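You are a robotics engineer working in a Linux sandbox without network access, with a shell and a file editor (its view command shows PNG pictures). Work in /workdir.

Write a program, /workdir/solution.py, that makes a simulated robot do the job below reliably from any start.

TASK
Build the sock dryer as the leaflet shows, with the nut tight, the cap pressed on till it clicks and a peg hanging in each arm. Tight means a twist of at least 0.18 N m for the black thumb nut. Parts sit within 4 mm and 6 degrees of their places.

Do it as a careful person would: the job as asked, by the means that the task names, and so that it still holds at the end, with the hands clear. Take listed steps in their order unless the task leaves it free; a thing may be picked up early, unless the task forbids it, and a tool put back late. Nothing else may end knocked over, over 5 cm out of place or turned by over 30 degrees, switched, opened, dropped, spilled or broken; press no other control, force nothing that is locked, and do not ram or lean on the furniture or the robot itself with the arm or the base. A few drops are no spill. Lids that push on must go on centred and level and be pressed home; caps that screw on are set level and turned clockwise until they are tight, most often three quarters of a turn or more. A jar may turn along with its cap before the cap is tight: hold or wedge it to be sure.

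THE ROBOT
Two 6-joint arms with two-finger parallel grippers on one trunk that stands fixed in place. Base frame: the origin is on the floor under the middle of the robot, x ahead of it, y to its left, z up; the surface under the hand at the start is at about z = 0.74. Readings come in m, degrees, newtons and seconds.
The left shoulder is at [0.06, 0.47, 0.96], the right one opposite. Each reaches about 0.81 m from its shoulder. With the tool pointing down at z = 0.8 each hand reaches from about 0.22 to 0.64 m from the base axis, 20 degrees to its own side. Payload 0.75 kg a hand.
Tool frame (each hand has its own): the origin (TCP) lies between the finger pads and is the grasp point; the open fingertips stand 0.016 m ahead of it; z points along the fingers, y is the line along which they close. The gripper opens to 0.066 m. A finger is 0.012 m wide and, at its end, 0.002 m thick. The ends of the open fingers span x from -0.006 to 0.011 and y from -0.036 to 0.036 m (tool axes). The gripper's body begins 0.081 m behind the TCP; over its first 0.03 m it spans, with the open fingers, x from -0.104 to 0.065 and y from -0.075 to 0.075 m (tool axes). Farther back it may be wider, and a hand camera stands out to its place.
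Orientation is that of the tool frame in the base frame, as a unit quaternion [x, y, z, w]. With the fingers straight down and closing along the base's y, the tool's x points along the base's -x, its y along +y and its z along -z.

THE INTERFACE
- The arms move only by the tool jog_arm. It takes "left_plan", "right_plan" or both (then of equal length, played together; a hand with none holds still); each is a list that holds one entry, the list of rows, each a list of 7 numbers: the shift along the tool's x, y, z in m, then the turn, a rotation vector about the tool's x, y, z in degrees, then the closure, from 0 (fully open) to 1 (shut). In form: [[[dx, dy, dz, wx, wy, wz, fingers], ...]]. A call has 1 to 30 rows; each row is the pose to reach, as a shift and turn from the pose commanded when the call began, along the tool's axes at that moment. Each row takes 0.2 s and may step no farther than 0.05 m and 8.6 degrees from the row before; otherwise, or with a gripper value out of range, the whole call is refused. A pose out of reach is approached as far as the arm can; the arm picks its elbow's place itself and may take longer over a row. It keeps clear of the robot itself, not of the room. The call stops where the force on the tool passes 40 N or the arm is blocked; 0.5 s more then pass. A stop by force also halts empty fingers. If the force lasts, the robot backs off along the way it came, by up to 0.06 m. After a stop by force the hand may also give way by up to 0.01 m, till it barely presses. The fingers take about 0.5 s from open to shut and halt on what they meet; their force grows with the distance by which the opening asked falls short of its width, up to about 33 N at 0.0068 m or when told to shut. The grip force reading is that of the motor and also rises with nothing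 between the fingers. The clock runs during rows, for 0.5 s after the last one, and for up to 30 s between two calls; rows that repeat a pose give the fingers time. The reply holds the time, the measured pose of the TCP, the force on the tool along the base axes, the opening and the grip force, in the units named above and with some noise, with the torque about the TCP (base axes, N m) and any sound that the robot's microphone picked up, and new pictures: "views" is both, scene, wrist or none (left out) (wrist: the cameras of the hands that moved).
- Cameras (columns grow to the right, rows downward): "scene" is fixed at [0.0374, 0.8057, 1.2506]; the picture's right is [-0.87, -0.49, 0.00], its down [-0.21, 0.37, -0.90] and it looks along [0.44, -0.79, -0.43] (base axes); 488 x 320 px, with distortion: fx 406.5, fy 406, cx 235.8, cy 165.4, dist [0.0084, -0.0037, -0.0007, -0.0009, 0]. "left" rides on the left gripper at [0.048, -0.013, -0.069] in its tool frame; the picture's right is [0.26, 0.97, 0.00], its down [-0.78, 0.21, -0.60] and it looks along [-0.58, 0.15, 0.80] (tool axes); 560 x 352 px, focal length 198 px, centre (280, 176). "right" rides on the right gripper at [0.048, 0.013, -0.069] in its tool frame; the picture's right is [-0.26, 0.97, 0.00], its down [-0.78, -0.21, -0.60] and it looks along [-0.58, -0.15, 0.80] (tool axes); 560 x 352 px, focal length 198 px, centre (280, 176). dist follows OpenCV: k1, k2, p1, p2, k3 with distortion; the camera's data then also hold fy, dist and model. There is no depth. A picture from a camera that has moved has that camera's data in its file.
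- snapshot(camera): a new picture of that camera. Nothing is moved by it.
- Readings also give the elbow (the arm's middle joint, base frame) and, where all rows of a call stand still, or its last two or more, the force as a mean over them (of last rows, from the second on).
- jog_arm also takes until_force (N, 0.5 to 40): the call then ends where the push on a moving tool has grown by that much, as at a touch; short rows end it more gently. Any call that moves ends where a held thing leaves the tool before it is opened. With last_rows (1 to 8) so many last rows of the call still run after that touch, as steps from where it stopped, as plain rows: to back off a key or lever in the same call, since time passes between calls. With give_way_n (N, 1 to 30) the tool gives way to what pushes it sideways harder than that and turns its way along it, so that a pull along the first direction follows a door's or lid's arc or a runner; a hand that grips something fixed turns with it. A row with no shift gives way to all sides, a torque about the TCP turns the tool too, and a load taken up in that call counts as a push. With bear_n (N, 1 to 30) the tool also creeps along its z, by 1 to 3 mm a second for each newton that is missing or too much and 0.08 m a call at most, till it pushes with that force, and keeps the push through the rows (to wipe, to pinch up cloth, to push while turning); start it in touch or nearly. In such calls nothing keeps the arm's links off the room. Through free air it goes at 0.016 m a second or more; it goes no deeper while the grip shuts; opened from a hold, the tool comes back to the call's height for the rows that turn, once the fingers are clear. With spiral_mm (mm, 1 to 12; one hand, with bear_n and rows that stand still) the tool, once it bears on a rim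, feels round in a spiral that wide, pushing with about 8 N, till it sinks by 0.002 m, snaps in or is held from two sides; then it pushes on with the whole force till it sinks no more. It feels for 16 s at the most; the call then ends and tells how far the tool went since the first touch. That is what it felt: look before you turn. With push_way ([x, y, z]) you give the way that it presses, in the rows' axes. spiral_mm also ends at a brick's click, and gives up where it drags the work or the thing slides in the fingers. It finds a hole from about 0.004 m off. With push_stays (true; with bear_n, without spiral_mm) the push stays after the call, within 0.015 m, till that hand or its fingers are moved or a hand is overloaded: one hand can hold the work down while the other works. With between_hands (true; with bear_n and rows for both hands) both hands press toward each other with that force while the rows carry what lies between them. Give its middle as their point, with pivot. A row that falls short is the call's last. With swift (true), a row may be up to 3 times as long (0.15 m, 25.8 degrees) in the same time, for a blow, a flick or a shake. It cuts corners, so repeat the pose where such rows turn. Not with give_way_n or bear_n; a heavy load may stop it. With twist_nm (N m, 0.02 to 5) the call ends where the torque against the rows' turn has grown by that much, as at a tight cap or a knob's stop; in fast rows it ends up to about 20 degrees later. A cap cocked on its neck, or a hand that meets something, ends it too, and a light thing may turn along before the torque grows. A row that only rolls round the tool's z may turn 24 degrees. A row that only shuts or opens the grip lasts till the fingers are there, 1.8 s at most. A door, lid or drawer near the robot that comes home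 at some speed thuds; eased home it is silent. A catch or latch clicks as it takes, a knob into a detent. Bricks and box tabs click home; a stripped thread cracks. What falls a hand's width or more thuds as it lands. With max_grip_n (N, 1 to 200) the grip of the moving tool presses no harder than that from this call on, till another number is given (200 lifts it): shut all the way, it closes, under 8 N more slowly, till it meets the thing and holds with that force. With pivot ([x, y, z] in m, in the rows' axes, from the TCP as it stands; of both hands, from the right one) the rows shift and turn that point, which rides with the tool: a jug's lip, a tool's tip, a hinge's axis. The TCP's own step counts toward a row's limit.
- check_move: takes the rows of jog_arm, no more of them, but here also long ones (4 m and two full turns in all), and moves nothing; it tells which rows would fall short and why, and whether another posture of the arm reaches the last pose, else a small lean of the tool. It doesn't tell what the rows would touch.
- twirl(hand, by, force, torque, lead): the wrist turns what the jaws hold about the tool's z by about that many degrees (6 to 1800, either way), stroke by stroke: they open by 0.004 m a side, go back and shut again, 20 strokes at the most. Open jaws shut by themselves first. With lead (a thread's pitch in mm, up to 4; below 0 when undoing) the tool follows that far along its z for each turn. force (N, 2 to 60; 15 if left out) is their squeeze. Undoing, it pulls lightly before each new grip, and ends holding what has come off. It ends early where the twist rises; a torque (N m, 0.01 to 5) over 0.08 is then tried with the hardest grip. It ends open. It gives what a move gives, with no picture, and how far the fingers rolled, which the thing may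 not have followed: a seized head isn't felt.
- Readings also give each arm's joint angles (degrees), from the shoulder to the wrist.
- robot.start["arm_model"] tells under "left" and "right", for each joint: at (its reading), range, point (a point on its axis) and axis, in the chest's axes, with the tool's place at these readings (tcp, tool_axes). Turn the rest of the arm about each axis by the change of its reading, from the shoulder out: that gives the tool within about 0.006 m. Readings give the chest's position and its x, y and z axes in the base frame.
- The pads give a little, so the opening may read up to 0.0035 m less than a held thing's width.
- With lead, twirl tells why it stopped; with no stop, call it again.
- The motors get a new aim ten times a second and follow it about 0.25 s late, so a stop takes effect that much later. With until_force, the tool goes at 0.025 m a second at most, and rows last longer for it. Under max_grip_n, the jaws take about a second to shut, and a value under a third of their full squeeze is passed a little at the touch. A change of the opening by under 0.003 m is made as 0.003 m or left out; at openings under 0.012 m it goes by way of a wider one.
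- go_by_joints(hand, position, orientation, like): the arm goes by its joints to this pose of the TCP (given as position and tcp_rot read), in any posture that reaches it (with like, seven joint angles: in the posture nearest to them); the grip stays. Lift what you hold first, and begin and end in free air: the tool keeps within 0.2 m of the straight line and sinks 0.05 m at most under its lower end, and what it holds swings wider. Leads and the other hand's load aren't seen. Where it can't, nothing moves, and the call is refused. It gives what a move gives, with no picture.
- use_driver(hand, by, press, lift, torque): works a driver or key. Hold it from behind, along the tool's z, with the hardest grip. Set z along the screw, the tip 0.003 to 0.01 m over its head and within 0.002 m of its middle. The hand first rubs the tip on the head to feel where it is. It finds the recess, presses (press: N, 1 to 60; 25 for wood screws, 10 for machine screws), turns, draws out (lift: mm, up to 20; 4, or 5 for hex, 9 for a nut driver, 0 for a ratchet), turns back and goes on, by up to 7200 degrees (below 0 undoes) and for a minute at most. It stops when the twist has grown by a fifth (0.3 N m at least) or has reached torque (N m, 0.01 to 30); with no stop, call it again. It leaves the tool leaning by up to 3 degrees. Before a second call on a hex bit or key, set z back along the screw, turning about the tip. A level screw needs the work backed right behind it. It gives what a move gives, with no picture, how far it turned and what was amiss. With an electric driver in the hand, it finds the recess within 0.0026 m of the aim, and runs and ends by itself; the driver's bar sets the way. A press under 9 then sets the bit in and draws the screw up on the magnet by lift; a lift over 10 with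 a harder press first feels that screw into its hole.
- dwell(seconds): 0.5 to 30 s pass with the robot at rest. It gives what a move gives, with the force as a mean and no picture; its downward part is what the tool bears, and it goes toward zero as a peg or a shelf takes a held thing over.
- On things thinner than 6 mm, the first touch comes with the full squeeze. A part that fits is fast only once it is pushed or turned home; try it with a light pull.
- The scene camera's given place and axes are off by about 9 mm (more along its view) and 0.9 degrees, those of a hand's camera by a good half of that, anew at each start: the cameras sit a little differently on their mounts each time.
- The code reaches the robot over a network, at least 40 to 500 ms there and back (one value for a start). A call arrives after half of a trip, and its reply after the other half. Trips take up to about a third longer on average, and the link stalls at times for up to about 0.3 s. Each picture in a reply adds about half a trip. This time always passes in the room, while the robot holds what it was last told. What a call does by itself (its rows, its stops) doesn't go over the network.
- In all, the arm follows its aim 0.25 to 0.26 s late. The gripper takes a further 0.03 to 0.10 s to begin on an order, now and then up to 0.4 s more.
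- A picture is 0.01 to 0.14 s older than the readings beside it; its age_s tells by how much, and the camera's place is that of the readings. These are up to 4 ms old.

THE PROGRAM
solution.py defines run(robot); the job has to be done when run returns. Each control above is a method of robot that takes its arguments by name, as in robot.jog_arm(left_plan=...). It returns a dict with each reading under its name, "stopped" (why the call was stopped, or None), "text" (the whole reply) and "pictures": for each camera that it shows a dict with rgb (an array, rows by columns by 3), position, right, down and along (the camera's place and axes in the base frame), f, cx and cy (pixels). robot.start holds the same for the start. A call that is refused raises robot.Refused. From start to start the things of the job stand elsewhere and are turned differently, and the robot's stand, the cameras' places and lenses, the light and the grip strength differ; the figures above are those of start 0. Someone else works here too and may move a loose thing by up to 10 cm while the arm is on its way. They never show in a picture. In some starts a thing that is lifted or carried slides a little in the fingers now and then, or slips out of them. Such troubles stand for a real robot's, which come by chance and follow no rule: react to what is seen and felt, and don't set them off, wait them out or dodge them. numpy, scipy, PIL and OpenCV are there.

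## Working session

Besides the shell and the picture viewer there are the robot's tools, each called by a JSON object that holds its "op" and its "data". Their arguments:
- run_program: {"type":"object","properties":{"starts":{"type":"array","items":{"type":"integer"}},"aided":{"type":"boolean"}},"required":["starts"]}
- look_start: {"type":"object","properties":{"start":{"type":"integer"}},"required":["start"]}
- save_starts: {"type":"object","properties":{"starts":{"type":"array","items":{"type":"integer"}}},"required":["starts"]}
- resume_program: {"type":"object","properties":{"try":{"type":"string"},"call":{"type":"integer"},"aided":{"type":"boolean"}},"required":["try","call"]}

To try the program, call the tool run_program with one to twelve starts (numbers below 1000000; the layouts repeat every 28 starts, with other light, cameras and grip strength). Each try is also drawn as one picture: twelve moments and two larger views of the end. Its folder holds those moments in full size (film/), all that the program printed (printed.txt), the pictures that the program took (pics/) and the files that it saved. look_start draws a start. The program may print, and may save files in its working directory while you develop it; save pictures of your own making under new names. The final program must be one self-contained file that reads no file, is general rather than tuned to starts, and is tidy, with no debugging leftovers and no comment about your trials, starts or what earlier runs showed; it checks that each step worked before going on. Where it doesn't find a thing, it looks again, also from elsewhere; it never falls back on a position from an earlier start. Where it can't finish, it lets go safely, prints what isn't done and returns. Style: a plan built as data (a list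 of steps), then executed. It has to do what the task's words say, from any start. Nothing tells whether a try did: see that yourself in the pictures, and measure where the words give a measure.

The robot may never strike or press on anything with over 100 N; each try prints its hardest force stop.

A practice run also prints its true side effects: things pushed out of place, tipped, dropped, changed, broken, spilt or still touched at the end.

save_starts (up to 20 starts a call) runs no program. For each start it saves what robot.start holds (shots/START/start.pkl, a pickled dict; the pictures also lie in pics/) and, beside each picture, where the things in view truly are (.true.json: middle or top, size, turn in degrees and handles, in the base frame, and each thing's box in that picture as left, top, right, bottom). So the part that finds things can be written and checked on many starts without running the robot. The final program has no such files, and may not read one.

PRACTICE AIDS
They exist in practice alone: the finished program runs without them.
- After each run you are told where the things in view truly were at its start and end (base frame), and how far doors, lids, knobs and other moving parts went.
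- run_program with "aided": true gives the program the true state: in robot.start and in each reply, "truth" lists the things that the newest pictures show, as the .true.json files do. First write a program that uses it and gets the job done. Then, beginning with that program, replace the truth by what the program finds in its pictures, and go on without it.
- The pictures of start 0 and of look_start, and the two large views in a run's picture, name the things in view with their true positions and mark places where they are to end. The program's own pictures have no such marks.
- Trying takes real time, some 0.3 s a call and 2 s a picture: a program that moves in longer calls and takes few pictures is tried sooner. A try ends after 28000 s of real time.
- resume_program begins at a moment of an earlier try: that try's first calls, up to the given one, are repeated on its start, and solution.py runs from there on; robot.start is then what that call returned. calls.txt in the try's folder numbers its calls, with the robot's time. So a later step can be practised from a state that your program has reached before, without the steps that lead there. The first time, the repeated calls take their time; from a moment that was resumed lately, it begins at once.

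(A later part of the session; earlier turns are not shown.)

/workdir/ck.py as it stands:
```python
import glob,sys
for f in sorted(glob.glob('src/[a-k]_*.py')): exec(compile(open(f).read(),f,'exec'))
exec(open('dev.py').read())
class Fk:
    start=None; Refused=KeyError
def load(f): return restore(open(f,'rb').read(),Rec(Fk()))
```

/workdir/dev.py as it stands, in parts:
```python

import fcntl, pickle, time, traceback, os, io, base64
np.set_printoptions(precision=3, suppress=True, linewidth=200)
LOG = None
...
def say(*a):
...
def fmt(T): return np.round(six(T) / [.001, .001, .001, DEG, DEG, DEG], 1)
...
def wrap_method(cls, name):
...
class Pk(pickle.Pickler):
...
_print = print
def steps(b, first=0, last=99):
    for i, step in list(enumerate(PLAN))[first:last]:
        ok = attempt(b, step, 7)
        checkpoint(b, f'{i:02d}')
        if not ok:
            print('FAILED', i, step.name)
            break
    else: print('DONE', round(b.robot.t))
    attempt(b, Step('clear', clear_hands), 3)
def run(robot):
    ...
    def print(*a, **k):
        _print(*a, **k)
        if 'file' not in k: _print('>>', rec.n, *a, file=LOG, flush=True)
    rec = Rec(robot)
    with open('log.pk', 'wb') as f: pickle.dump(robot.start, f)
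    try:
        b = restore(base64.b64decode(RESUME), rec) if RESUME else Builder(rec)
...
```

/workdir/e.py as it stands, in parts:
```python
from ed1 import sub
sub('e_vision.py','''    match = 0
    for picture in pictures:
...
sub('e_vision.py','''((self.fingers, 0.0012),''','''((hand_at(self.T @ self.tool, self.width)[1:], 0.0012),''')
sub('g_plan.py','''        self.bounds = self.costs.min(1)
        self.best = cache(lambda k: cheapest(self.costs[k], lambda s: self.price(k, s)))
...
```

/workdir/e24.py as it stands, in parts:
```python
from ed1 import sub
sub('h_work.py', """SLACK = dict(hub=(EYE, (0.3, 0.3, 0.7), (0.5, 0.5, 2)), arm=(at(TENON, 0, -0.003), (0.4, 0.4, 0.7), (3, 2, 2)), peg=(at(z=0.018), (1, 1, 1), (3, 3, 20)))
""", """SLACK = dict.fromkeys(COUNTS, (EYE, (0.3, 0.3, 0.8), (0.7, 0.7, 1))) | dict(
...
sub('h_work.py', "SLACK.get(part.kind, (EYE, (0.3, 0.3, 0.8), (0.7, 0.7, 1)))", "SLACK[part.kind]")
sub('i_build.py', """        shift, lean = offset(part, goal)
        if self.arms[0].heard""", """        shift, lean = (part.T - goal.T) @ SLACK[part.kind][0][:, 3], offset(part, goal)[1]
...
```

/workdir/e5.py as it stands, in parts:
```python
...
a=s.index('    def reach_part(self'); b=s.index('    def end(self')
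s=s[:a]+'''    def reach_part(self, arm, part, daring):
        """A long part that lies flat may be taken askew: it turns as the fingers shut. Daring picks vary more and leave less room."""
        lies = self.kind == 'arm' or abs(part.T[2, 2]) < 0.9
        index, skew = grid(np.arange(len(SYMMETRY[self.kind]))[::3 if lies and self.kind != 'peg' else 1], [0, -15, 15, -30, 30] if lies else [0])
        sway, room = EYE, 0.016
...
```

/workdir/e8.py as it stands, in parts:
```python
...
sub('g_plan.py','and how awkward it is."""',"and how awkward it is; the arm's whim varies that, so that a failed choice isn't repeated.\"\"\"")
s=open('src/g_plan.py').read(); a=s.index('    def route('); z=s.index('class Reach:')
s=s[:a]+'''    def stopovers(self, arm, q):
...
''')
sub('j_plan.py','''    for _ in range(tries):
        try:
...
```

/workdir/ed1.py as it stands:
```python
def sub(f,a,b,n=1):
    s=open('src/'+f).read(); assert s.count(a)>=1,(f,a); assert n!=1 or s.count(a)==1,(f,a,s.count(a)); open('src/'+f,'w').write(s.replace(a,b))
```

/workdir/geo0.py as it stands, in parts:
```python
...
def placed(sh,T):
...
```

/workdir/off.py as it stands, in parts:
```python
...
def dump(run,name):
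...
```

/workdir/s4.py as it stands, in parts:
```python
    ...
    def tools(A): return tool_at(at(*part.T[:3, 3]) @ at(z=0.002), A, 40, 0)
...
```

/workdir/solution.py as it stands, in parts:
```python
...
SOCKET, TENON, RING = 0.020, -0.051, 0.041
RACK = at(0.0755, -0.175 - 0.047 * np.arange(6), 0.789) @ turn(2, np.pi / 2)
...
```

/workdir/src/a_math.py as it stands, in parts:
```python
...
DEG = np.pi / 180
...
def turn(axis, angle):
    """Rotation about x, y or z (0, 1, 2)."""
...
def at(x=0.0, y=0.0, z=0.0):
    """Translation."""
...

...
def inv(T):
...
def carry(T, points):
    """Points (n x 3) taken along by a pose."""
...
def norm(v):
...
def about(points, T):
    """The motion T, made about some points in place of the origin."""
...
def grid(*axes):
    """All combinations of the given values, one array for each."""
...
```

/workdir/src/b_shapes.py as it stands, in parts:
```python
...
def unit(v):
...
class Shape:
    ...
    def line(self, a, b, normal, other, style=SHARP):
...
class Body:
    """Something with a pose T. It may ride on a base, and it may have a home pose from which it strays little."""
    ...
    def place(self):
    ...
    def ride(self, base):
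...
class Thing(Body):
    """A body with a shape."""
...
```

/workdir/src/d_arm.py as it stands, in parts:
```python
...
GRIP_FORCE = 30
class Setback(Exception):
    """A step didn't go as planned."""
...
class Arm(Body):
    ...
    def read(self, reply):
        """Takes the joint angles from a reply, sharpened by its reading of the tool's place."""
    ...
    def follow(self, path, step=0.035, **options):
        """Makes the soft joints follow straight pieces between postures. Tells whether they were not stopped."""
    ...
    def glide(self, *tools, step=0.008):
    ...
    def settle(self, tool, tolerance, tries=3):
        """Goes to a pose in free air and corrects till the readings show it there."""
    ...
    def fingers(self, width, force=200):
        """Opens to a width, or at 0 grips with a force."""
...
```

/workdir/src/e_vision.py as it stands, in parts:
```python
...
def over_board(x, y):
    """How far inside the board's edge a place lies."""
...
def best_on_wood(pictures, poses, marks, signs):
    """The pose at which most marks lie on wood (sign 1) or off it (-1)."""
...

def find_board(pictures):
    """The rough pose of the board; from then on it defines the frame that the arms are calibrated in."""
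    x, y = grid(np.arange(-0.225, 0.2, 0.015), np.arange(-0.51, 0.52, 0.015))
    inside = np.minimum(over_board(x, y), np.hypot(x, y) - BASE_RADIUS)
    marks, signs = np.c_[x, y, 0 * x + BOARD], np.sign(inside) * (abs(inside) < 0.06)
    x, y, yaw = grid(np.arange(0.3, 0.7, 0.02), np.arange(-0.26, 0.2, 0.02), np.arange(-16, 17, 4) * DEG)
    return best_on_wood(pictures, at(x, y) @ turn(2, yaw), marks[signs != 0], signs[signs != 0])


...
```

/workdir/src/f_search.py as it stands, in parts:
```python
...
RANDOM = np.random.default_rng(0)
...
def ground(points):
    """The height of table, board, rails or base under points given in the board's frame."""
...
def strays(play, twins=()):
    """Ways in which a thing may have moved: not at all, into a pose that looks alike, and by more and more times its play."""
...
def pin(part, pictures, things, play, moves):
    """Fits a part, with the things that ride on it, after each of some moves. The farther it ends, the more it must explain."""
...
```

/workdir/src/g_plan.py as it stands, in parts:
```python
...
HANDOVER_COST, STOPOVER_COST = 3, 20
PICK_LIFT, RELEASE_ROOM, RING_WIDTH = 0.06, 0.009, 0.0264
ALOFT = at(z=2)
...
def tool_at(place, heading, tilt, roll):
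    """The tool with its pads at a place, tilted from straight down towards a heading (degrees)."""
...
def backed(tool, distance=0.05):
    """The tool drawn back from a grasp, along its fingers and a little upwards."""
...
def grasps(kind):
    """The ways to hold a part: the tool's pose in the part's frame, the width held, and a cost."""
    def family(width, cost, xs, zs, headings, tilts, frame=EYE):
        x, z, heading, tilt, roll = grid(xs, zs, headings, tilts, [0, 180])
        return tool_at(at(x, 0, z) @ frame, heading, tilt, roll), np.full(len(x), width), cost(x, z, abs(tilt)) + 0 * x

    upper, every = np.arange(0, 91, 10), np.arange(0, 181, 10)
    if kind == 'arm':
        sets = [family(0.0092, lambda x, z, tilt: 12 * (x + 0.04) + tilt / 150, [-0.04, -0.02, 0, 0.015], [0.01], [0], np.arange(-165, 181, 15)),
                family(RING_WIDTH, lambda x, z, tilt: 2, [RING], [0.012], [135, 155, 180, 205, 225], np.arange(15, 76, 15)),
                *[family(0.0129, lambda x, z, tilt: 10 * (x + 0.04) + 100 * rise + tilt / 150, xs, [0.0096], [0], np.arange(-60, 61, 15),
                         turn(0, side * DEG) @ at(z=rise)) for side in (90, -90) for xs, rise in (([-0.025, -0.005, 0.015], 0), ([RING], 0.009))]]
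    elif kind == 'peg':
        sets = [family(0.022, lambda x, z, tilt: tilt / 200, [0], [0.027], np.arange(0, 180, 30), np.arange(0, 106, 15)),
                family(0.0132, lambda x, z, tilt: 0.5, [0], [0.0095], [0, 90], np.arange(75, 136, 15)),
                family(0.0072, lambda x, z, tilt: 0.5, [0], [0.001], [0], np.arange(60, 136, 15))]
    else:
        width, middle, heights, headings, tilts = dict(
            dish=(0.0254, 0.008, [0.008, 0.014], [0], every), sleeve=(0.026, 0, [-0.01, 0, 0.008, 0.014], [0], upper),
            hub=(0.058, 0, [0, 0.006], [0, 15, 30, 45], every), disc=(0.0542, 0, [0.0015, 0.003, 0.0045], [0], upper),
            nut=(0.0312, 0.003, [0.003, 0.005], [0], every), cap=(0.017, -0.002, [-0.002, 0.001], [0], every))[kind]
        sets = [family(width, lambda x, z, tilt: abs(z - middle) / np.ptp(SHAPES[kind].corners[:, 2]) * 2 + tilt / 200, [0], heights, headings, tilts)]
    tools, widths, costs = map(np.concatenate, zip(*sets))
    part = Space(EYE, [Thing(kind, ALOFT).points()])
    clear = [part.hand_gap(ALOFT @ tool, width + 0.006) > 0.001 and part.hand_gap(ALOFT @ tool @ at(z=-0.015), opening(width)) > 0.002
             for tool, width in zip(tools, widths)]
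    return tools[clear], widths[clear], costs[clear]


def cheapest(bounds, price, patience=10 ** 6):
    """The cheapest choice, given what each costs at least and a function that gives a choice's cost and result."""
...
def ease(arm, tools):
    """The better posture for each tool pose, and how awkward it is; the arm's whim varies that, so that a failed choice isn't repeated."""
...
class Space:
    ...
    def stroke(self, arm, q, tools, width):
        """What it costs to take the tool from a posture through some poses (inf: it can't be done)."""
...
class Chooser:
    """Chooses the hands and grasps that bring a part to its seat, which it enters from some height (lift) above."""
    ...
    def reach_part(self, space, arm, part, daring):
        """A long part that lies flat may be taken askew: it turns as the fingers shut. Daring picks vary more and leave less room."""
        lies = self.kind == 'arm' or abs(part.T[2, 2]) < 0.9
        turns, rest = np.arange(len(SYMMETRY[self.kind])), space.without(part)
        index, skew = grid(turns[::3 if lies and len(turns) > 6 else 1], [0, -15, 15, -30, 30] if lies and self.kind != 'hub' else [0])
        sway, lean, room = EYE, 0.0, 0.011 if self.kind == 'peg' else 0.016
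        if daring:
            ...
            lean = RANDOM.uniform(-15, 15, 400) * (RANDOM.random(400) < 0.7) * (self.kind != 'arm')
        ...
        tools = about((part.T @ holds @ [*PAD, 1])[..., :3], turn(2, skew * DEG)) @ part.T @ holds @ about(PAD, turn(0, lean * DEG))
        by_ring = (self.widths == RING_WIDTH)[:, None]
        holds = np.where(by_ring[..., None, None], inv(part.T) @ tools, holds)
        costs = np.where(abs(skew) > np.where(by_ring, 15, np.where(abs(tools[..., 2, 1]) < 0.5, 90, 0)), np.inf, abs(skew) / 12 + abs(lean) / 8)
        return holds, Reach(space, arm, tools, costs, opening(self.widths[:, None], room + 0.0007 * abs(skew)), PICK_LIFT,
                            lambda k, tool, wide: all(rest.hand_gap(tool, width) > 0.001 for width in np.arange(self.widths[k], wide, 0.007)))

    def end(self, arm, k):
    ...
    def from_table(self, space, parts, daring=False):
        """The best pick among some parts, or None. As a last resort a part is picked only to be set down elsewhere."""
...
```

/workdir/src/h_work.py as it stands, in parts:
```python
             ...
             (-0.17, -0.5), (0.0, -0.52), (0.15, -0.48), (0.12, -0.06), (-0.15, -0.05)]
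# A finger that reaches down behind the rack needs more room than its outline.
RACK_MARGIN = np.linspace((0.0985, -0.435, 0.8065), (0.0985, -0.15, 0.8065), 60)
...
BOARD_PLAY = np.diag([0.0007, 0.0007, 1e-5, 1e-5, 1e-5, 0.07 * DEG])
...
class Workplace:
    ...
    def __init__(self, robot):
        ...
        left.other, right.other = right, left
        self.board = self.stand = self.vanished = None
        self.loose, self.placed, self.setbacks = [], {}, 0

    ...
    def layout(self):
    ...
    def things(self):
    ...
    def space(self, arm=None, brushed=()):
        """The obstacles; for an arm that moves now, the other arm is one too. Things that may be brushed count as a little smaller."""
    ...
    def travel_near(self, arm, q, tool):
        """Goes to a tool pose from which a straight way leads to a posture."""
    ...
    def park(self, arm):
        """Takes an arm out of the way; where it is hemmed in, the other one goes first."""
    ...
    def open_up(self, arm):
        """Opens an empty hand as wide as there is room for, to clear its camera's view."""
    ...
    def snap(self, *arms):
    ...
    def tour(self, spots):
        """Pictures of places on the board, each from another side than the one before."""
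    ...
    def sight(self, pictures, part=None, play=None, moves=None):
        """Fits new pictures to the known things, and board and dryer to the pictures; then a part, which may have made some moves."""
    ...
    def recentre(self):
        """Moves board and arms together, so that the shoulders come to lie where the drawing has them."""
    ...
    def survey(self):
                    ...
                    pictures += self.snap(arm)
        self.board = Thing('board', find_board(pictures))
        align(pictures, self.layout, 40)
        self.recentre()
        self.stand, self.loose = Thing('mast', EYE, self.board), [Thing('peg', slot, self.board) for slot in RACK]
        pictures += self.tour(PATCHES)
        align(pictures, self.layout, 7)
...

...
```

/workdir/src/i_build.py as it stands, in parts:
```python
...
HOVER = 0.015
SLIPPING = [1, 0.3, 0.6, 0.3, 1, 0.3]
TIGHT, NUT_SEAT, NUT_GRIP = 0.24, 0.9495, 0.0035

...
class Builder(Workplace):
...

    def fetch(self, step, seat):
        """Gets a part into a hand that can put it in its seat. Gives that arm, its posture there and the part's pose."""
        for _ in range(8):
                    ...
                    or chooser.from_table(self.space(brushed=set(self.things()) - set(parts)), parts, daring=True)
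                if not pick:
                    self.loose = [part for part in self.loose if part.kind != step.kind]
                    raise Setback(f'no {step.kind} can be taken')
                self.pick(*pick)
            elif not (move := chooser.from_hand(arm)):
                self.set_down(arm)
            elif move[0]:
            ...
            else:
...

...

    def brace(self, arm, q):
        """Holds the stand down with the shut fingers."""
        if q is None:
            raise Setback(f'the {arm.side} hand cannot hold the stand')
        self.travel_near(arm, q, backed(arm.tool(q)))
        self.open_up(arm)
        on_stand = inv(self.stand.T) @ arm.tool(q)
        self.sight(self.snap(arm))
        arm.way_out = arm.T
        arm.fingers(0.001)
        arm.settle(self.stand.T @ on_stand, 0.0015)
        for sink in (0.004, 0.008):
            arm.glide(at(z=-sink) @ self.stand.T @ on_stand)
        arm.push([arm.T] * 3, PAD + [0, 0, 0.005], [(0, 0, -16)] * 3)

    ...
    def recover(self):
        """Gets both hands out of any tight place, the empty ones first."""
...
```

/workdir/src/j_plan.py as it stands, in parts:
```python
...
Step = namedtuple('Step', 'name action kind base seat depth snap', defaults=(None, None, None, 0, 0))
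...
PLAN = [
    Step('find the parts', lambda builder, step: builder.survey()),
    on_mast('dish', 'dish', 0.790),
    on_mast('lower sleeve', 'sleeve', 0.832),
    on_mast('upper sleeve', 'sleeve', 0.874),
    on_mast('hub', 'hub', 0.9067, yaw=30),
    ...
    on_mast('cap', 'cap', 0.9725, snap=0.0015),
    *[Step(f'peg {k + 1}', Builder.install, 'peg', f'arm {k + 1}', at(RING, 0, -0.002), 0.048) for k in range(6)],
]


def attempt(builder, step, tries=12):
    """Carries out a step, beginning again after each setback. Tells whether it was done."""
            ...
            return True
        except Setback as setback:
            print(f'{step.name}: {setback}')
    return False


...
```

```bash
cd /workdir; export OMP_NUM_THREADS=1 OPENBLAS_NUM_THREADS=1; python3 - <<'E'
from ed1 import sub
sub('g_plan.py',"PICK_LIFT, RELEASE_ROOM, RING_WIDTH = 0.06, 0.009, 0.0264","PICK_LIFT, RELEASE_ROOM, RING_WIDTH, TENON_WIDTH = 0.06, 0.009, 0.0264, 0.008")
sub('g_plan.py',"""                *[family(0.0129, lambda x, z, tilt: 10 * (x + 0.04) + 100 * rise + tilt / 150, xs, [0.0096], [0], np.arange(-60, 61, 15),
                         turn(0, side * DEG) @ at(z=rise)) for side in (90, -90) for xs, rise in (([-0.025, -0.005, 0.015], 0), ([RING], 0.009))]]
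""","""                *[family(0.0129, lambda x, z, tilt: 10 * (x + 0.04) + 100 * rise + tilt / 150, xs, [0.0096], [0], np.arange(-60, 61, 15),
                         turn(0, side * DEG) @ at(z=rise)) for side in (90, -90) for xs, rise in (([-0.025, -0.005, 0.015], 0), ([RING], 0.009))],
                *[family(TENON_WIDTH, lambda x, z, tilt: 3 + tilt / 150, [TENON], [-0.009], [90], np.arange(-45, 46, 15),
                         turn(0, side * DEG) @ at(z=0.001)) for side in (90, -90)]]
""")
sub('g_plan.py',"""        by_ring = (self.widths == RING_WIDTH)[:, None]
        holds = np.where(by_ring[..., None, None], inv(part.T) @ tools, holds)
        costs = np.where(abs(skew) > np.where(by_ring, 15, np.where(abs(tools[..., 2, 1]) < 0.5, 90, 0)), np.inf, abs(skew) / 12 + abs(lean) / 8)
""","""        holds = np.where((self.widths == RING_WIDTH)[:, None, None, None], inv(part.T) @ tools, holds)
        most_skew = np.where(np.isin(self.widths, (RING_WIDTH, TENON_WIDTH))[:, None], 15, 90 * (abs(tools[..., 2, 1]) < 0.5))
        costs = np.where(abs(skew) > most_skew, np.inf, abs(skew) / 12 + abs(lean) / 8)
""")
sub('j_plan.py',"tries=12","tries=20")
E
cat > t85.py <<'E'
from off import *
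print((grasps('arm')[1]==TENON_WIDTH).sum(),len(grasps('arm')[1]))
for run,ck,x,y,z,yaw in [('033_start82','09',.745,.332,.749,93),('033_start82','09',.772,.317,.749,111),('033_start78','09',.58-.003,.197,.758,98),('033_start78','09',.695,.276,.749,96),('033_start68','09',.661,.231,.749,-83),('033_start64','09',.656,.156,.749,123),('033_start64','09',.635,.277,.749,105)]:
  b=load(f'runs/{run}/ck_{ck}.pkl')
  for roll in (90,-90):
    part=Thing('arm',at(x,y,z)@turn(2,yaw*DEG)@turn(1,-5*DEG)@turn(0,roll*DEG)@at(z=0)).ride(b.board)
    T=inv(b.layout)@part.T; feet=carry(T,part.shape.corners); part.local=at(z=-(feet[:,2]-ground(feet)).min())@T
    b.loose=[t for t in b.loose if t.kind!='arm']+[part]
    step=PLAN[10]; seat=Body(step.seat,b.placed['hub'])
    ch=Chooser(b.space(),b.arms,'arm',seat.T,step.depth+HOVER)
    print(run,x,y,yaw,roll,end=' ')
    ch.from_table(b.space(),[part]) or ch.from_table(b.space(),[part],daring=True) or print('none')
E
timeout 550 python3 t85.py
```

```text
20 354
033_start82 0.745 0.332 93 90    pick 2.0s left {'daring': True} skew 8 w 0.008 0.022 part [0.745 0.332 0.75 ] pad [-0.051  0.006 -0.009] z [ 0.63  0.01 -0.78] q [-19.  66.  48.  25.  34. 151.]
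033_start82 0.745 0.332 93 -90    pick 3.6s left {'daring': True} skew 37 w 0.0129 0.052 part [0.745 0.332 0.759] pad [ 0.04  -0.012  0.01 ] z [ 0.48 -0.57 -0.67] q [  2.  64.  51. -55.  48. -93.]
033_start82 0.772 0.317 111 90    pick 2.5s left {'daring': True} skew 37 w 0.0129 0.05 part [0.772 0.317 0.75 ] pad [0.043 0.013 0.01 ] z [ 0.59 -0.37 -0.72] q [ -3.  68.  41. -35.  38.  53.]
033_start82 0.772 0.317 111 -90    pick 0.1s left {} skew 30 w 0.0129 0.05 part [0.772 0.317 0.75 ] pad [ 0.041 -0.009  0.01 ] z [ 0.5  -0.4  -0.77] q [ -3.  68.  40. -34.  45.  56.]
033_start78 0.577 0.197 98 90    pick 14.2s left {'daring': True} skew 2 w 0.0129 0.024 part [0.577 0.197 0.759] pad [0.045 0.013 0.01 ] z [ 0.01 -0.06 -1.  ] q [-23.  55.  53.  -4.  69.  62.]
033_start78 0.577 0.197 98 -90    pick 21.4s left {'daring': True} skew 16 w 0.0129 0.031 part [0.577 0.197 0.759] pad [-0.027 -0.004  0.01 ] z [ 0.13 -0.31 -0.94] q [ -25.   52.   67.  -18.   46. -129.]
033_start78 0.695 0.276 96 90    pick 0.7s left {} skew 30 w 0.0129 0.05 part [0.695 0.276 0.75 ] pad [0.041 0.009 0.01 ] z [ 0.38 -0.52 -0.77] q [ -4.  62.  53. -44.  44.  75.]
033_start78 0.695 0.276 96 -90    pick 0.1s left {} skew 15 w 0.0129 0.039 part [0.695 0.276 0.75 ] pad [ 0.041 -0.009  0.01 ] z [ 0.23 -0.6  -0.77] q [ -3.  64.  47. -45.  57.  87.]
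033_start68 0.661 0.231 -83 90    pick 1.4s left {} skew 15 w 0.0129 0.039 part [0.661 0.231 0.75 ] pad [-0.025 -0.     0.01 ] z [ 0.13 -0.32 -0.94] q [ -15.   63.   46.  -17.   60. -115.]
033_start68 0.661 0.231 -83 -90    pick 1.4s left {} skew 15 w 0.0129 0.039 part [0.661 0.231 0.75 ] pad [ 0.041 -0.009  0.01 ] z [ 0.29 -0.71 -0.64] q [-14.  66.  48. -56.  48.  93.]
033_start64 0.656 0.156 123 90    pick 0.1s left {} skew 0 w 0.0129 0.029 part [0.656 0.156 0.75 ] pad [ 0.015 -0.     0.01 ] z [ 0.35 -0.54 -0.77] q [-17.  61.  57. -46.  39.  71.]
033_start64 0.656 0.156 123 -90    pick 0.2s left {} skew 0 w 0.0129 0.029 part [0.656 0.156 0.759] pad [-0.005  0.     0.01 ] z [ 0.35 -0.54 -0.77] q [-20.  61.  55. -43.  39.  66.]
033_start64 0.635 0.277 105 90    pick 1.4s left {} skew 0 w 0.0129 0.029 part [0.635 0.277 0.756] pad [-0.025  0.     0.01 ] z [ 0.11 -0.41 -0.91] q [ -10.   64.   44.  -29.   65. -103.]
033_start64 0.635 0.277 105 -90    pick 0.4s left {} skew 0 w 0.0129 0.029 part [0.635 0.277 0.759] pad [0.015 0.    0.01 ] z [ 0.11 -0.41 -0.91] q [ -8.  55.  61. -32.  59.  83.]
```

```bash
cd /workdir; export OMP_NUM_THREADS=1 OPENBLAS_NUM_THREADS=1; cat t70.py; python3 - <<'E'
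import json,glob,numpy as np
for s in (13,):
    T=[]
    for f in glob.glob(f'shots/{s}/**/*.true.json',recursive=True):
        d=json.load(open(f)); d=d if isinstance(d,list) else d.get('things',d)
        for t in d:
            if not any(u['name']==t['name'] and np.linalg.norm(np.array(u['centre'])-t['centre'])<.006 for u in T): T.append(t)
    print(s,[(t['name'],t['centre'],t['yaw'],t['tilt']) for t in T if t['name'] not in('dryer arm','mast sleeve','hanging peg')])
E
cat > t86.py <<'E'
from off import *
for pull in (0,.015,.025,.035):
    b=load('runs/033_start78/ck_11.pkl')
    L=b.layout; print(fmt(L))
    nut=Thing('nut',at(.122,-.176,.757),b.board)
    b.loose=[t for t in b.loose if t.kind!='nut']+[nut]
    b.board.local=L@about(np.array([0,.22,0]),turn(2,-pull/.51))
    step=PLAN[12]; seat=Body(step.seat,b.stand)
    ch=Chooser(b.space(),b.arms,'nut',seat.T,step.depth+HOVER)
    print(pull,np.round(nut.place,3))
    ch.from_table(b.space(),[nut]) or print('no plain')
    ch.from_table(b.space(),[nut],daring=True) or print('no daring')
    ch.from_table(b.space(brushed=set(b.things())-{nut}),[nut],daring=True) or print('no brushed')
E
timeout 550 python3 t86.py
```

```text
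from t64 import *
G['say']=lambda *a:None
def touch(b,p):
    heading,tilt,roll=grid(np.arange(0,360,15),np.arange(0,81,10),np.arange(0,360,30))
    tools=tool_at(at(*p),heading,tilt,roll); tools[:,:3,3]-=.005*tools[:,:3,2]
    sp=b.space()
    for arm in b.arms:
        q,c=ease(arm,tools)
        if cheapest(c,lambda i:(c[i]+sp.stroke(arm,q[i],[backed(tools[i],.03)],.004),i),400)[0]<np.inf: return 'T'
    return '.'
def pickable(b,part):
    c=Chooser(b.space(),b.arms,part.kind,b.stand.T@at(z=.97),.02)
    for lv,(sp,d) in enumerate(((b.space(),False),(b.space(),True),(b.space(brushed=set(b.things())-{part}),True))):
        for arm in b.arms:
            r=c.reach_part(sp,arm,part,d)[1]
            if cheapest(r.bounds,lambda k:(0 if r.best(k)[0]<np.inf else np.inf,k))[0]<np.inf: return str(lv)
    return '-'
if __name__=='__main__':
  mx,my=eval(sys.argv[1]); print(mx,my)
  ys=np.arange(.2,-.46,-.06); print('     ',*[f'{y:4.0f}' for y in ys*100])
  for nx in (.19,.15,.118,.08,.04):
    out=[]
    for ny in ys:
        b=world(mx,my,16); z=ground(np.array([nx,ny]))+.009
        if np.hypot(nx,ny)<.075 or nx>.16 and ny<-.09: out.append('    '); continue
        t=touch(b,carry(b.layout,np.array([[nx,ny,z+.011]]))[0]); s=''
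        for yaw in (0,60,120):
            part=Thing('peg',b.layout@at(nx,ny,z)@turn(2,yaw*DEG)@turn(0,81*DEG)); b.loose.append(part); s+=pickable(b,part); b.loose.pop()
        out.append(t+s)
    print(f'{nx:5.2f}',*out,flush=True)
13 [('peg dish', [0.356, 0.408, 0.77], 60.0, 0), ('dryer hub', [0.359, -0.239, 0.761], 45.0, 0), ('clamp disc', [0.476, -0.241, 0.753], -84.0, 0)]
[532.7  21.4   0.    0.    0.   -0.2]
0 [ 0.654 -0.155  0.757]
no plain
no daring
no brushed
[532.7  21.4   0.    0.    0.   -0.2]
0.015 [ 0.643 -0.158  0.757]
no plain
no daring
no brushed
[532.7  21.4   0.    0.    0.   -0.2]
0.025 [ 0.635 -0.16   0.757]
no plain
no daring
   pick 4.3s right {'daring': True} skew 12 w 0.0312 0.04 part [ 0.635 -0.16   0.757] pad [-0.003 -0.     0.009] z [ 0.18  0.23 -0.96] q [  27.   67.   35.    6.   63. -164.]
[532.7  21.4   0.    0.    0.   -0.2]
0.035 [ 0.627 -0.162  0.757]
no plain
no daring
   pick 6.3s right {'daring': True} skew 13 w 0.0312 0.043 part [ 0.627 -0.162  0.757] pad [ 0.002 -0.     0.006] z [ 0.17  0.21 -0.96] q [  27.   67.   34.    5.   64. -152.]
```

```bash
cd /workdir; export OMP_NUM_THREADS=1 OPENBLAS_NUM_THREADS=1; python3 - <<'E'
import json,glob,numpy as np,collections
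C=collections.Counter()
ex={}
for f in glob.glob(f'shots/*/**/*.true.json',recursive=True):
    d=json.load(open(f)); d=d if isinstance(d,list) else d.get('things',d)
    for t in d: C[t['name']]+=1; ex[t['name']]=t
print(C); print([ex[k] for k in ex if k not in ('peg dish','mast sleeve','dryer hub','dryer arm','hanging peg','clamp disc','black thumb nut','mast cap')])
E
python3 st.py "[12,14]" 030 031 033 | awk '{print}' | cut -c1-150 | grep -v "^0.. .. 1[24]  *[0-9]* Pr[0-9]*@[-0-9,]* [rv ]*ok...\?$"; grep -h "pick.*w 0.0312\|pick.*w 0.017" runs/033_start{61,62,64,68,73,81}/trace.txt | cut -c1-200
```

```text
Counter({'dryer arm': 540, 'hanging peg': 510, 'mast sleeve': 180, 'peg dish': 90, 'dryer hub': 90, 'clamp disc': 24, 'black thumb nut': 6})
[]
030 12 12   43 Pl31@-0,3 v ok.85
030 12 14  253 Pr17@0,-2 !isnotwhere Pr17@3,1 !slippedoutof !canbetaken !canbetaken !canbetaken Pr17@4,-2 Pr17@3,-3 !needsanew Pr17@-0,-2 !needsanew
030 17 12   79 Pr31@0,3 !needsanew Pr31@-0,3 r v ok.77
030 22 12   61 Pr31@0,5 !isnotwhere Pr31@-0,5 v ok.81
031 15 14   83 Pr17@-0,-2 !needsanew Pl17@0,1 v ok.83
031 16 12  181 Pr31@-0,3 r v rrr X rrr X !doesnotgo rrr X v ok.73
031 25 14  450 Pr17@-0,1 !slippedoutof !canbetaken !canbetaken !canbetaken !canbetaken !canbetaken !canbetaken
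031 26 14   49 Pl17@0,1 !armwasstoppe Pl17@0,1 v ok.71
031  8 14   80 Pr17@-0,-2 !needsanew Pr17@0,1 v ok.89
033 61 14   84 Pr17@0,-2 !needsanew Pr17@0,1 v ok.76
033 62 12   73 Pr31@0,5 H31@0,3 v ok.78
033 64 14   90 Pr17@-0,1 !therighthand Pr17@-0,1 !needsanew Pr17@-0,1 v ok.78
033 68 12   57 Pl31@0,3 r v ok.78
033 68 14   77 Pr17@-0,-2 !wayforthe !needsanew Pl17@-0,1 v ok.77
033 72 14   50 Pl17@0,1 r v ok.86
033 73 12   69 Pr31@0,5 H31@-0,3 v ok.71
033 78 12   85 Pr31@-0,3 rrrr X v ok.74
033 81 14   76 Pr17@1,2 !needsanew Pr17@0,1 v ok.79
   pick 0.4s right {} skew 0 w 0.0312 0.047 part [ 0.356 -0.312  0.757] pad [-0.    -0.     0.003] z [-0.46 -0.2  -0.87] q [28. 39. 96. -0. 75.  1.]
   pick 6.1s right {} skew 0 w 0.017 0.033 part [ 0.614 -0.46   0.759] pad [ 0.     0.    -0.002] z [ 0. -0. -1.] q [   2.   53.   62.   -2.   66. -147.]
   pick 1.4s right {} skew 0 w 0.017 0.033 part [0.34  0.098 0.759] pad [0.    0.    0.001] z [ 0.55  0.33 -0.77] q [ 72.  54.  69. -50.  35.  73.]
   pick 2.6s right {} skew 0 w 0.0312 0.047 part [ 0.609 -0.299  0.757] pad [0.    0.    0.005] z [-0. -0. -1.] q [  17.   58.   51.   -0.   72. -157.]
   pick 4.0s right {} skew 0 w 0.017 0.033 part [ 0.356 -0.49   0.759] pad [-0.    -0.     0.001] z [-0.34  0.04 -0.94] q [ -5.  28. 115.   1.  57.   2.]
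   pick 0.3s right {} skew 0 w 0.0312 0.047 part [ 0.313 -0.331  0.757] pad [-0.     0.     0.003] z [-0.28 -0.19 -0.94] q [ 30.  27. 117.  -0.  55.  -1.]
   pick 3.3s right {} skew 0 w 0.017 0.033 part [ 0.608 -0.407  0.759] pad [-0.     0.     0.001] z [ 0. -0. -1.] q [   6.   52.   63.    2.   65. -167.]
   pick 3.1s right {} skew 0 w 0.017 0.033 part [ 0.609 -0.407  0.759] pad [-0.     0.     0.001] z [-0. -0. -1.] q [   6.   53.   61.    2.   67. -167.]
   pick 2.8s right {} skew 0 w 0.017 0.033 part [0.35  0.059 0.759] pad [-0.    -0.     0.001] z [ 0.34  0.04 -0.94] q [ 67.  58.  53. -18.  60.  71.]
   pick 0.1s left {} skew 0 w 0.0312 0.047 part [ 0.319 -0.143  0.757] pad [0.    0.    0.003] z [ 0.19 -0.46 -0.87] q [-68.  59.  55.   1.  37.   5.]
   pick 3.9s right {} skew 0 w 0.017 0.033 part [ 0.617 -0.321  0.759] pad [-0.    -0.    -0.002] z [ 0.  0. -1.] q [  14.   60.   48.    2.   74. -164.]
   pick 2.7s left {} skew 0 w 0.017 0.033 part [0.338 0.153 0.76 ] pad [-0.    -0.     0.001] z [ 0.46  0.25 -0.85] q [ -64.   35.  105. -135.  -50.   57.]
   pick 6.1s right {} skew 0 w 0.0312 0.047 part [ 0.669 -0.359  0.757] pad [ 0.    -0.     0.005] z [ 0.17 -0.   -0.98] q [  12.   61.   45.   -6.   65. -165.]
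   pick 3.1s right {} skew 0 w 0.017 0.033 part [ 0.359 -0.216  0.759] pad [-0.     0.     0.001] z [-0.46  0.2  -0.87] q [29. 41. 94. 22. 68. 38.]
   pick 0.1s right {} skew 0 w 0.0312 0.047 part [ 0.36  -0.373  0.757] pad [ 0.    -0.     0.003] z [-0.24 -0.24 -0.94] q [ 21.  29. 113.   1.  56. -17.]
   pick 11.2s right {'daring': True} skew 8 w 0.017 0.026 part [ 0.602 -0.506  0.759] pad [0.001 0.    0.002] z [-0.02  0.14 -0.99] q [  -9.   52.   63. -162.  -69.   -4.]
   pick 5.1s right {} skew 0 w 0.017 0.033 part [0.346 0.038 0.759] pad [0.    0.    0.001] z [ 0.43  0.25 -0.87] q [ 65.  46.  81. -24.  31.  61.]
```

```bash
cd /workdir; export OMP_NUM_THREADS=1 OPENBLAS_NUM_THREADS=1; cat > t86.py <<'E'
from off import *
for pull,side in eval(sys.argv[1]):
    b=load('runs/033_start78/ck_11.pkl')
    L=b.layout
    nut=Thing('nut',at(.122,-.176,.757),b.board)
    b.loose=[t for t in b.loose if t.kind!='nut']+[nut]
    b.board.local=at(.004,-side)@L@about(np.array([0,.3,0]),turn(2,-pull/.5))
    step=PLAN[12]; seat=Body(step.seat,b.stand)
    ch=Chooser(b.space(),b.arms,'nut',seat.T,step.depth+HOVER)
    print(pull,side,np.round(nut.place,3),np.round(b.board.place-L[:3,3],3))
    ch.from_table(b.space(),[nut]) or ch.from_table(b.space(),[nut],daring=True) or ch.from_table(b.space(brushed=set(b.things())-{nut}),[nut],daring=True) and print('brushed')
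E
(timeout 550 python3 t86.py "[(.045,0),(.06,0),(.03,.02)]" > o1.txt &  timeout 550 python3 t86.py "[(.04,.02),(.05,.02),(.035,.035)]" > o2.txt; wait); cat o1.txt o2.txt; grep -l "board\b" runs/03*/calls.txt | head -2; for f in runs/033*/trace.txt; do grep "sight" $f | sed -n '1p;$p' | sed 's/.*board/board/' | cut -c1-30 | tr '\n' ' '; echo; done
```

```text
0.045 0 [ 0.615 -0.164  0.757] [-0.023  0.001  0.   ]
   pick 7.2s right {'daring': True} skew 0 w 0.0312 0.042 part [ 0.615 -0.164  0.757] pad [-0.002  0.     0.005] z [ 0.22 -0.02 -0.98] q [  32.   67.   33.  -10.   69. -140.]
brushed
0.06 0 [ 0.6   -0.166  0.757] [-0.032  0.002  0.   ]
   pick 6.8s right {'daring': True} skew 15 w 0.0312 0.043 part [ 0.6   -0.166  0.757] pad [0.001 0.    0.005] z [ 0.05  0.26 -0.97] q [  26.   64.   41.   11.   66. -162.]
0.03 0.02 [ 0.629 -0.181  0.757] [-0.014 -0.019  0.   ]
   pick 4.2s right {'daring': True} skew 0 w 0.0312 0.04 part [ 0.629 -0.181  0.757] pad [0.002 0.    0.009] z [ 0.26 -0.02 -0.96] q [  30.   66.   35.  -11.   65. -143.]
brushed
0.04 0.02 [ 0.62  -0.183  0.757] [-0.02  -0.019  0.   ]
   pick 4.8s right {'daring': True} skew 2 w 0.0312 0.047 part [ 0.62  -0.183  0.757] pad [0.001 0.    0.006] z [ 0.16  0.05 -0.99] q [  28.   67.   34.   -4.   69. -157.]
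brushed
0.05 0.02 [ 0.61  -0.185  0.757] [-0.026 -0.018  0.   ]
   pick 7.0s right {'daring': True} skew 15 w 0.0312 0.043 part [ 0.61  -0.185  0.757] pad [0.001 0.    0.005] z [ 0.04  0.26 -0.97] q [  24.   65.   39.   12.   68. -165.]
0.035 0.035 [ 0.625 -0.197  0.757] [-0.017 -0.034  0.   ]
   pick 5.3s right {'daring': True} skew 0 w 0.0312 0.04 part [ 0.625 -0.197  0.757] pad [0.002 0.    0.009] z [ 0.26 -0.02 -0.96] q [  29.   62.   44.  -11.   61. -143.]
brushed
board 0.67 [487.6 -29.1] l 0.5 board 0.80 [485.6 -30.5] r 0.6 
board 0.81 [484.2 -77.5] l 0.4 board 0.86 [485.  -77.6] r 1.0 
board 0.76 [489.1 -83. ] l 0.6 board 0.84 [488.6 -83.7] r 0.5 
board 0.84 [487.6  20.3] l 0.1 board 0.85 [487.   21.1] r 1.1 
board 0.70 [487.4 -24.2] l 0.6 board 0.79 [486.1 -25.3] r 0.7 
board 0.74 [538.4 -81.6] l 0.2 board 0.84 [539.  -82.3] r 0.6 
board 0.75 [531.6  21.8] l 0.2 board 0.88 [532.1  23.2] r 0.3 
board 0.71 [488.  -91.9] l 0.5 board 0.84 [488.9 -92.3] r 0.2 
board 0.81 [592.9  20.6] l 0.7 board 0.74 [593.5  20.6] l 0.6 
```

```bash
cd /workdir; export OMP_NUM_THREADS=1 OPENBLAS_NUM_THREADS=1; python3 - <<'E'
from ed1 import sub
s=open('src/g_plan.py').read()
s+='''

def rack_hold(space, arm):
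    """A posture for gripping the top of the rack between two pegs, near the middle of the board if it can; or None."""
    y, tilt, roll = grid((RACK[1:, 1, 3] + RACK[:-1, 1, 3]) / 2, np.arange(0, 41, 5), [0, 180])
    tools = tool_at(space.layout @ at(RACK[0, 0, 3], y, 0.802), 90, tilt, roll)
    q, costs = ease(arm, tools)
    costs += tilt / 40 - 10 * y
    return cheapest(costs, lambda i: (costs[i] + space.stroke(arm, q[i], [backed(tools[i])], 0.06), q[i]))[1]
'''
open('src/g_plan.py','w').write(s)
sub('e_vision.py','''def find_board(pictures):
    """The rough pose of the board; from then on it defines the frame that the arms are calibrated in."""
''','''def find_board(pictures, around, reach, degrees):
    """The rough pose of the board, within some reach and degrees of a guess."""
''')
sub('e_vision.py','''    x, y, yaw = grid(np.arange(0.3, 0.7, 0.02), np.arange(-0.26, 0.2, 0.02), np.arange(-16, 17, 4) * DEG)
    return best_on_wood(pictures, at(x, y) @ turn(2, yaw), marks[signs != 0], signs[signs != 0])
''','''    x, y, yaw = grid(*[np.linspace(-reach, reach, 21)] * 2, np.linspace(-degrees, degrees, 9) * DEG)
    return best_on_wood(pictures, around @ at(x, y) @ turn(2, yaw), marks[signs != 0], signs[signs != 0])
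''')
sub('h_work.py',"self.board = Thing('board', find_board(pictures))","self.board = Thing('board', find_board(pictures, at(0.5, -0.04), 0.2, 16))")
sub('h_work.py',"""        self.recentre()
""","""        self.recentre()
        self.first_layout = self.layout
""")
sub('h_work.py',"self.board = self.stand = self.vanished = None","self.board = self.stand = self.first_layout = self.vanished = None")
sub('h_work.py',"# A finger that reaches","ENDS = [(-0.13, -0.38), (0.03, -0.42), (-0.13, 0.4), (0.05, 0.42)]\n# A finger that reaches")
sub('i_build.py','''    def brace(self, arm, q):
        """Holds the stand down with the shut fingers."""
        if q is None:
            raise Setback(f'the {arm.side} hand cannot hold the stand')
        self.travel_near(arm, q, backed(arm.tool(q)))
        self.open_up(arm)
        on_stand = inv(self.stand.T) @ arm.tool(q)
        self.sight(self.snap(arm))
        arm.way_out = arm.T
        arm.fingers(0.001)
        arm.settle(self.stand.T @ on_stand, 0.0015)
        for sink in (0.004, 0.008):
            arm.glide(at(z=-sink) @ self.stand.T @ on_stand)
''','''    def brace(self, arm, q):
        """Holds the stand down with the shut fingers."""
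        tool = self.reach_for(self.stand, arm, q, 0.001)
        for sink in (0.004, 0.008):
            arm.glide(at(z=-sink) @ tool)
''')
sub('i_build.py','''    def fetch(self, step, seat):
''','''    def reach_for(self, thing, arm, q, width):
        """Takes a hand to a posture at board or stand, after a look from near by. Gives the tool pose aimed at."""
        if q is None:
            raise Setback(f'the {arm.side} hand cannot hold the {thing.kind}')
        self.travel_near(arm, q, backed(arm.tool(q)))
        self.open_up(arm)
        hold = inv(thing.T) @ arm.tool(q)
        self.sight(self.snap(arm))
        arm.way_out = arm.T
        arm.fingers(width)
        arm.settle(thing.T @ hold, 0.0015)
        return thing.T @ hold

    def slide_board(self, distance):
        """Slides the board by its rack, till the rack is so much nearer to the right shoulder than at first."""
        arm, first = self.arms[1], (self.first_layout @ RACK[0])[:3, 3]
        goal = first + distance * unit((arm.shoulder[:3, 3] - first) * [1, 1, 0])
        for _ in range(4):
            way = goal - (self.layout @ RACK[0])[:3, 3]
            if norm(way) < 0.018:
                return
            self.park(arm.other)
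            self.reach_for(self.board, arm, rack_hold(self.space(arm), arm), 0.06)
            arm.fingers(0, GRIP_FORCE)
            before = arm.place
            with suppress(Setback):
                arm.follow(arm.line(arm.q, [at(*way) @ arm.T], 0.004))
                arm.follow([arm.q])
            x, y, _ = (arm.place - before) @ self.layout[:3, :3]
            self.board.local = self.layout @ at(y=y) @ about(BOARD_PIVOT, turn(2, x / norm((self.layout @ at(*BOARD_PIVOT))[:2, 3] - arm.place[:2])))
            arm.way_out = backed(arm.T)
            self.recover()
            pictures = self.tour(ENDS)
            self.board.local = self.board.home = find_board(pictures, self.layout, 0.025, 4)
            pin(self.board, pictures, self.things(), 4 * BOARD_PLAY, strays(2 * BOARD_PLAY))
            self.sight(pictures)
        raise Setback('the board does not slide')

    def fetch(self, step, seat):
''')
sub('i_build.py','''                if not pick:
                    self.loose''','''                if not pick:
                    places = [(inv(self.layout) @ part.T)[:2, 3] for part in parts]
                    if self.setbacks and any(over_board(x, y) > 0 and x > 0.05 and y < 0.1 for x, y in places):
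                        self.slide_board(BOARD_DRAW)
                    self.loose''')
sub('i_build.py','''TIGHT, NUT_SEAT''','''# The board may be drawn nearer for a part that lies out of reach; it then swings about a point towards its other end.
BOARD_DRAW, BOARD_PIVOT = 0.065, np.array([0, 0.25, 0])
TIGHT, NUT_SEAT''')
sub('j_plan.py','''0.048) for k in range(6)],
''','''0.048) for k in range(6)],
    Step('leave the board in its place', lambda builder, step: builder.slide_board(0)),
''')
sub('j_plan.py','''        except Setback as setback:
''','''        except (Setback, ArithmeticError, LookupError, ValueError) as setback:
''')
s=open('dev.py').read()
s+='''@wrap_method(Builder, 'slide_board')
def _(old, self, d):
    try: old(self, d)
    finally: say('   slid', self.robot.n, d, fmt(inv(self.first_layout) @ self.layout))
_Setback_init = Setback.__init__
'''
s=s.replace("_Setback_init = Setback.__init__\n","")
s=s.replace("""        if 'file' not in k: _print('>>', rec.n, *a, file=LOG, flush=True)""","""        if 'file' not in k:
            _print('>>', rec.n, *a, file=LOG, flush=True)
            e = sys.exc_info()[1]
            if e and not isinstance(e, Setback): _print('ERROR', traceback.format_exc(-4)[-1200:], file=LOG, flush=True)""").replace("import fcntl,","import sys, fcntl,").replace("attempt(b, step, 7)","attempt(b, step, 10)")
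open('dev.py','w').write(s)
E
sed -n 1,60p src/b_shapes.py | head -5; grep -n "class Body" -A42 src/b_shapes.py; cat > t87.py <<'E'
from off import *
for run in ('033_start78','033_start82','033_start64','033_start81'):
    b=load(f'runs/{run}/ck_09.pkl'); a=b.arms[1]; q=rack_hold(b.space(),a); print(q is not None and (np.round(q/DEG),fmt(inv(b.layout)@a.tool(q))))
b,P,k=dump('033_start78','g0082'); L=b.layout
t=time.time(); print(fmt(inv(L)@find_board(P[:10],at(.5,-.04),.2,16)),time.time()-t)
V=[P[i] for i in (11,12,19,20)]
for i in range(3):
    b.board.local=b.board.home=find_board(V,L@at(*RANDOM.uniform(-.015,.015,2))@turn(2,RANDOM.uniform(-2,2)*DEG),.025,4); print(fmt(inv(L)@b.layout))
    pin(b.board,V,b.things(),4*BOARD_PLAY,strays(2*BOARD_PLAY)); print(fmt(inv(L)@b.layout),b.board.rating,time.time()-t)
E
python3 t87.py
```

```text
# ---------------------------------------------------------------- shapes

ROOM = 0.03
114:class Body:
115-    """Something with a pose T. It may ride on a base, and it may have a home pose from which it strays little."""
116-    base = home = None
117-
118-    def __init__(self, local, base=None):
119-        self.local, self.base = local, base
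120-
121-    @property
122-    def T(self):
123-        return self.base.T @ self.local if self.base else self.local
124-
125-    @property
126-    def place(self):
127-        return self.T[:3, 3]
128-
129-    def ride(self, base):
130-        self.local, self.base = inv(base.T) @ self.T if base else self.T, base
131-        return self
132-
133-    def chain(self):
134-        return [self] + (self.base.chain() if self.base else [])
135-
136-
137-class Thing(Body):
138-    """A body with a shape."""
139-
140-    def __init__(self, kind, local, base=None):
141-        super().__init__(local, base)
142-        self.kind, self.shape, self.rating = kind, SHAPES[kind], 0
143-
144-    def skin(self):
145-        return np.c_[carry(self.T, self.shape.skin[:, :3]), self.shape.skin[:, 3:] @ self.T[:3, :3].T]
146-
147-    def points(self, shrink=0):
148-        skin = self.shape.skin
149-        return carry(self.T, skin[:, :3] - shrink * skin[:, 3:] if shrink else np.r_[skin[:, :3], self.shape.corners])
150-
151-    def solids(self):
152-        return self.shape.solids @ inv(self.T)
153-
154-    def balls(self):
155-        return np.c_[carry(self.T, self.shape.balls[:, :3]), self.shape.balls[:, 3]]
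(array([ 21.,  61.,  41.,  23.,  70., 104.]), array([  75.5, -207.7,  809.9, -113.4, -113.4,  -25.1]))
False
(array([ 20.,  46.,  65.,   2.,  68., -67.]), array([  75.5, -193.5,  813. , -127.3,  127.3,   -0. ]))
(array([ 18.,  45.,  67.,   9.,  66., -70.]), array([  75.5, -193.5,  813. ,  127.3, -127.3,   -0. ]))
[ 8.4 -1.7  0.   0.   0.   0.2] 3.098196029663086
[-0.6  3.2  0.   0.   0.   0.2]
[-0.  0.  0. -0.  0.  0.] 0.8901705741965261 4.986875772476196
[0.3 4.7 0.  0.  0.  0.3]
[0.1 0.  0.  0.  0.  0. ] 0.8762488921698776 6.895398139953613
[-0.3  4.   0.   0.   0.   0.5]
[ 0.  0.  0.  0. -0.  0.] 0.8732788860638335 8.979636669158936
```

```bash
cd /workdir; export OMP_NUM_THREADS=1 OPENBLAS_NUM_THREADS=1; python3 - <<'E'
from ed1 import sub
sub('j_plan.py',"except (Setback, ArithmeticError, LookupError, ValueError) as setback:","except Exception as setback:")
sub('i_build.py','''                    places = [(inv(self.layout) @ part.T)[:2, 3] for part in parts]
                    if self.setbacks and any(over_board(x, y) > 0 and x > 0.05 and y < 0.1 for x, y in places):
                        self.slide_board(BOARD_DRAW)
                    self.loose = [part for part in self.loose if part.kind != step.kind]
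''','''                    self.loose = [part for part in self.loose if part.kind != step.kind]
                    places = [(inv(self.layout) @ part.T)[:2, 3] for part in parts]
                    if self.setbacks and any(over_board(x, y) > 0 and x > 0.05 and y < 0.1 for x, y in places):
                        self.slide_board(BOARD_DRAW)
''')
E
for f in runs/033*/trace.txt; do echo $f $(grep "^CK" $f | tail -1); grep "^>>\|STOP" $f | cut -c1-110 | sed 's/jog_arm stopped in//; s/(the readings.*//'; done
```

```text
runs/033_start61/trace.txt CK 20 call 1857 t 3897 07:41:35
>> 409 arm 1: the arm needs a new grip
>> 432 arm 1: the right arm was stopped
>> 446 arm 1: something holds the right hand off the arm
>> 447 arm 1: the right arm was stopped
>> 639 arm 3: the arm has shifted in the hand
>> 675 arm 3: the arm has shifted in the hand
>> 751 arm 4: the arm has shifted in the hand
>> 781 arm 4: the arm needs a new grip
>> 838 arm 4: the arm is not seen in its seat
>> 1470 cap: the cap needs a new grip
>> 1857 DONE 3897
runs/033_start62/trace.txt CK 20 call 1526 t 2610 07:24:59
>> 1222 peg 1: something holds the right hand off the peg
>> 1526 DONE 2610
runs/033_start64/trace.txt CK 20 call 1608 t 2770 07:27:06
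>> 752 arm 6: the arm is not seen in its seat
>> 1210 cap: something holds the right hand off the cap
>> 1227 cap: the cap needs a new grip
>> 1504 peg 4: the peg is not seen in its seat
>> 1608 DONE 2770
runs/033_start68/trace.txt CK 18 call 1633 t 3325 07:36:49
   STOP 286  row 5 (right hand): the held thing left the tool; the commanded pose is now the
>> 286 hub: the hub slipped out of the right hand
   STOP 390  row 19 (right hand): the held thing left the tool; the commanded pose is now th
>> 390 arm 1: the arm slipped out of the right hand
>> 453 arm 1: the arm has shifted in the hand
>> 641 arm 4: the arm has shifted in the hand
>> 654 arm 4: the arm has shifted in the hand
>> 1342 cap: no free way for the right arm
>> 1347 cap: the cap needs a new grip
>> 1654 Traceback (most recent call last):
runs/033_start72/trace.txt CK 20 call 1635 t 2792 07:28:53
>> 404 arm 1: the arm has shifted in the hand
>> 420 arm 1: the arm needs a new grip
>> 534 arm 3: the arm is not where it was
>> 673 arm 5: the arm has shifted in the hand
>> 1635 DONE 2792
runs/033_start73/trace.txt CK 20 call 1704 t 2961 07:29:13
>> 174 lower sleeve: the sleeve is not where it was
>> 614 arm 4: the arm has shifted in the hand
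>> 625 arm 4: the arm has shifted in the hand
>> 1704 DONE 2961
runs/033_start78/trace.txt CK 20 call 2039 t 3508 07:41:19
>> 561 arm 5: something holds the left hand off the arm
>> 642 arm 6: the arm is not between the fingers
>> 667 arm 6: the arm is not between the fingers
>> 690 arm 6: the arm is not between the fingers
>> 1688 peg 1: the peg has shifted in the hand
>> 1695 peg 1: the peg needs a new grip
>> 1726 peg 1: the left arm was stopped
>> 2039 DONE 3508
runs/033_start81/trace.txt CK 20 call 1707 t 3323 07:33:22
   STOP 432  row 2 (right hand): the arm was blocked; the commanded pose is now the measured
   STOP 435  row 2 (right hand): the arm was blocked; the commanded pose is now the measured
   STOP 442  row 2 (right hand): the arm was blocked; the commanded pose is now the measured
   STOP 447  row 1 (right hand): the arm was blocked (hand on something outside); the comman
   STOP 501  row 3 (right hand): the arm was blocked; the commanded pose is now the measured
>> 732 arm 6: the arm is not where it was
>> 821 arm 6: the arm is not seen in its seat
>> 1336 cap: the cap needs a new grip
>> 1499 peg 3: something holds the right hand off the peg
>> 1528 peg 3: the peg has shifted in the hand
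>> 1707 DONE 3323
runs/033_start82/trace.txt CK 10 call 1199 t 2536 07:10:36
>> 748 arm 6: the arm is not where it was
>> 849 arm 6: the arm is not between the fingers
>> 942 arm 6: no arm can be taken
>> 1021 arm 6: no arm can be taken
   STOP 1093  row 6 (right hand): the force on the tool passed its limit at 40 N (the readin
>> 1093 arm 6: the right arm was stopped
>> 1184 arm 6: the left arm cannot reach that far
>> 1199 arm 6: the arm slipped out of the left hand
>> 1199 FAILED 10 arm 6
```

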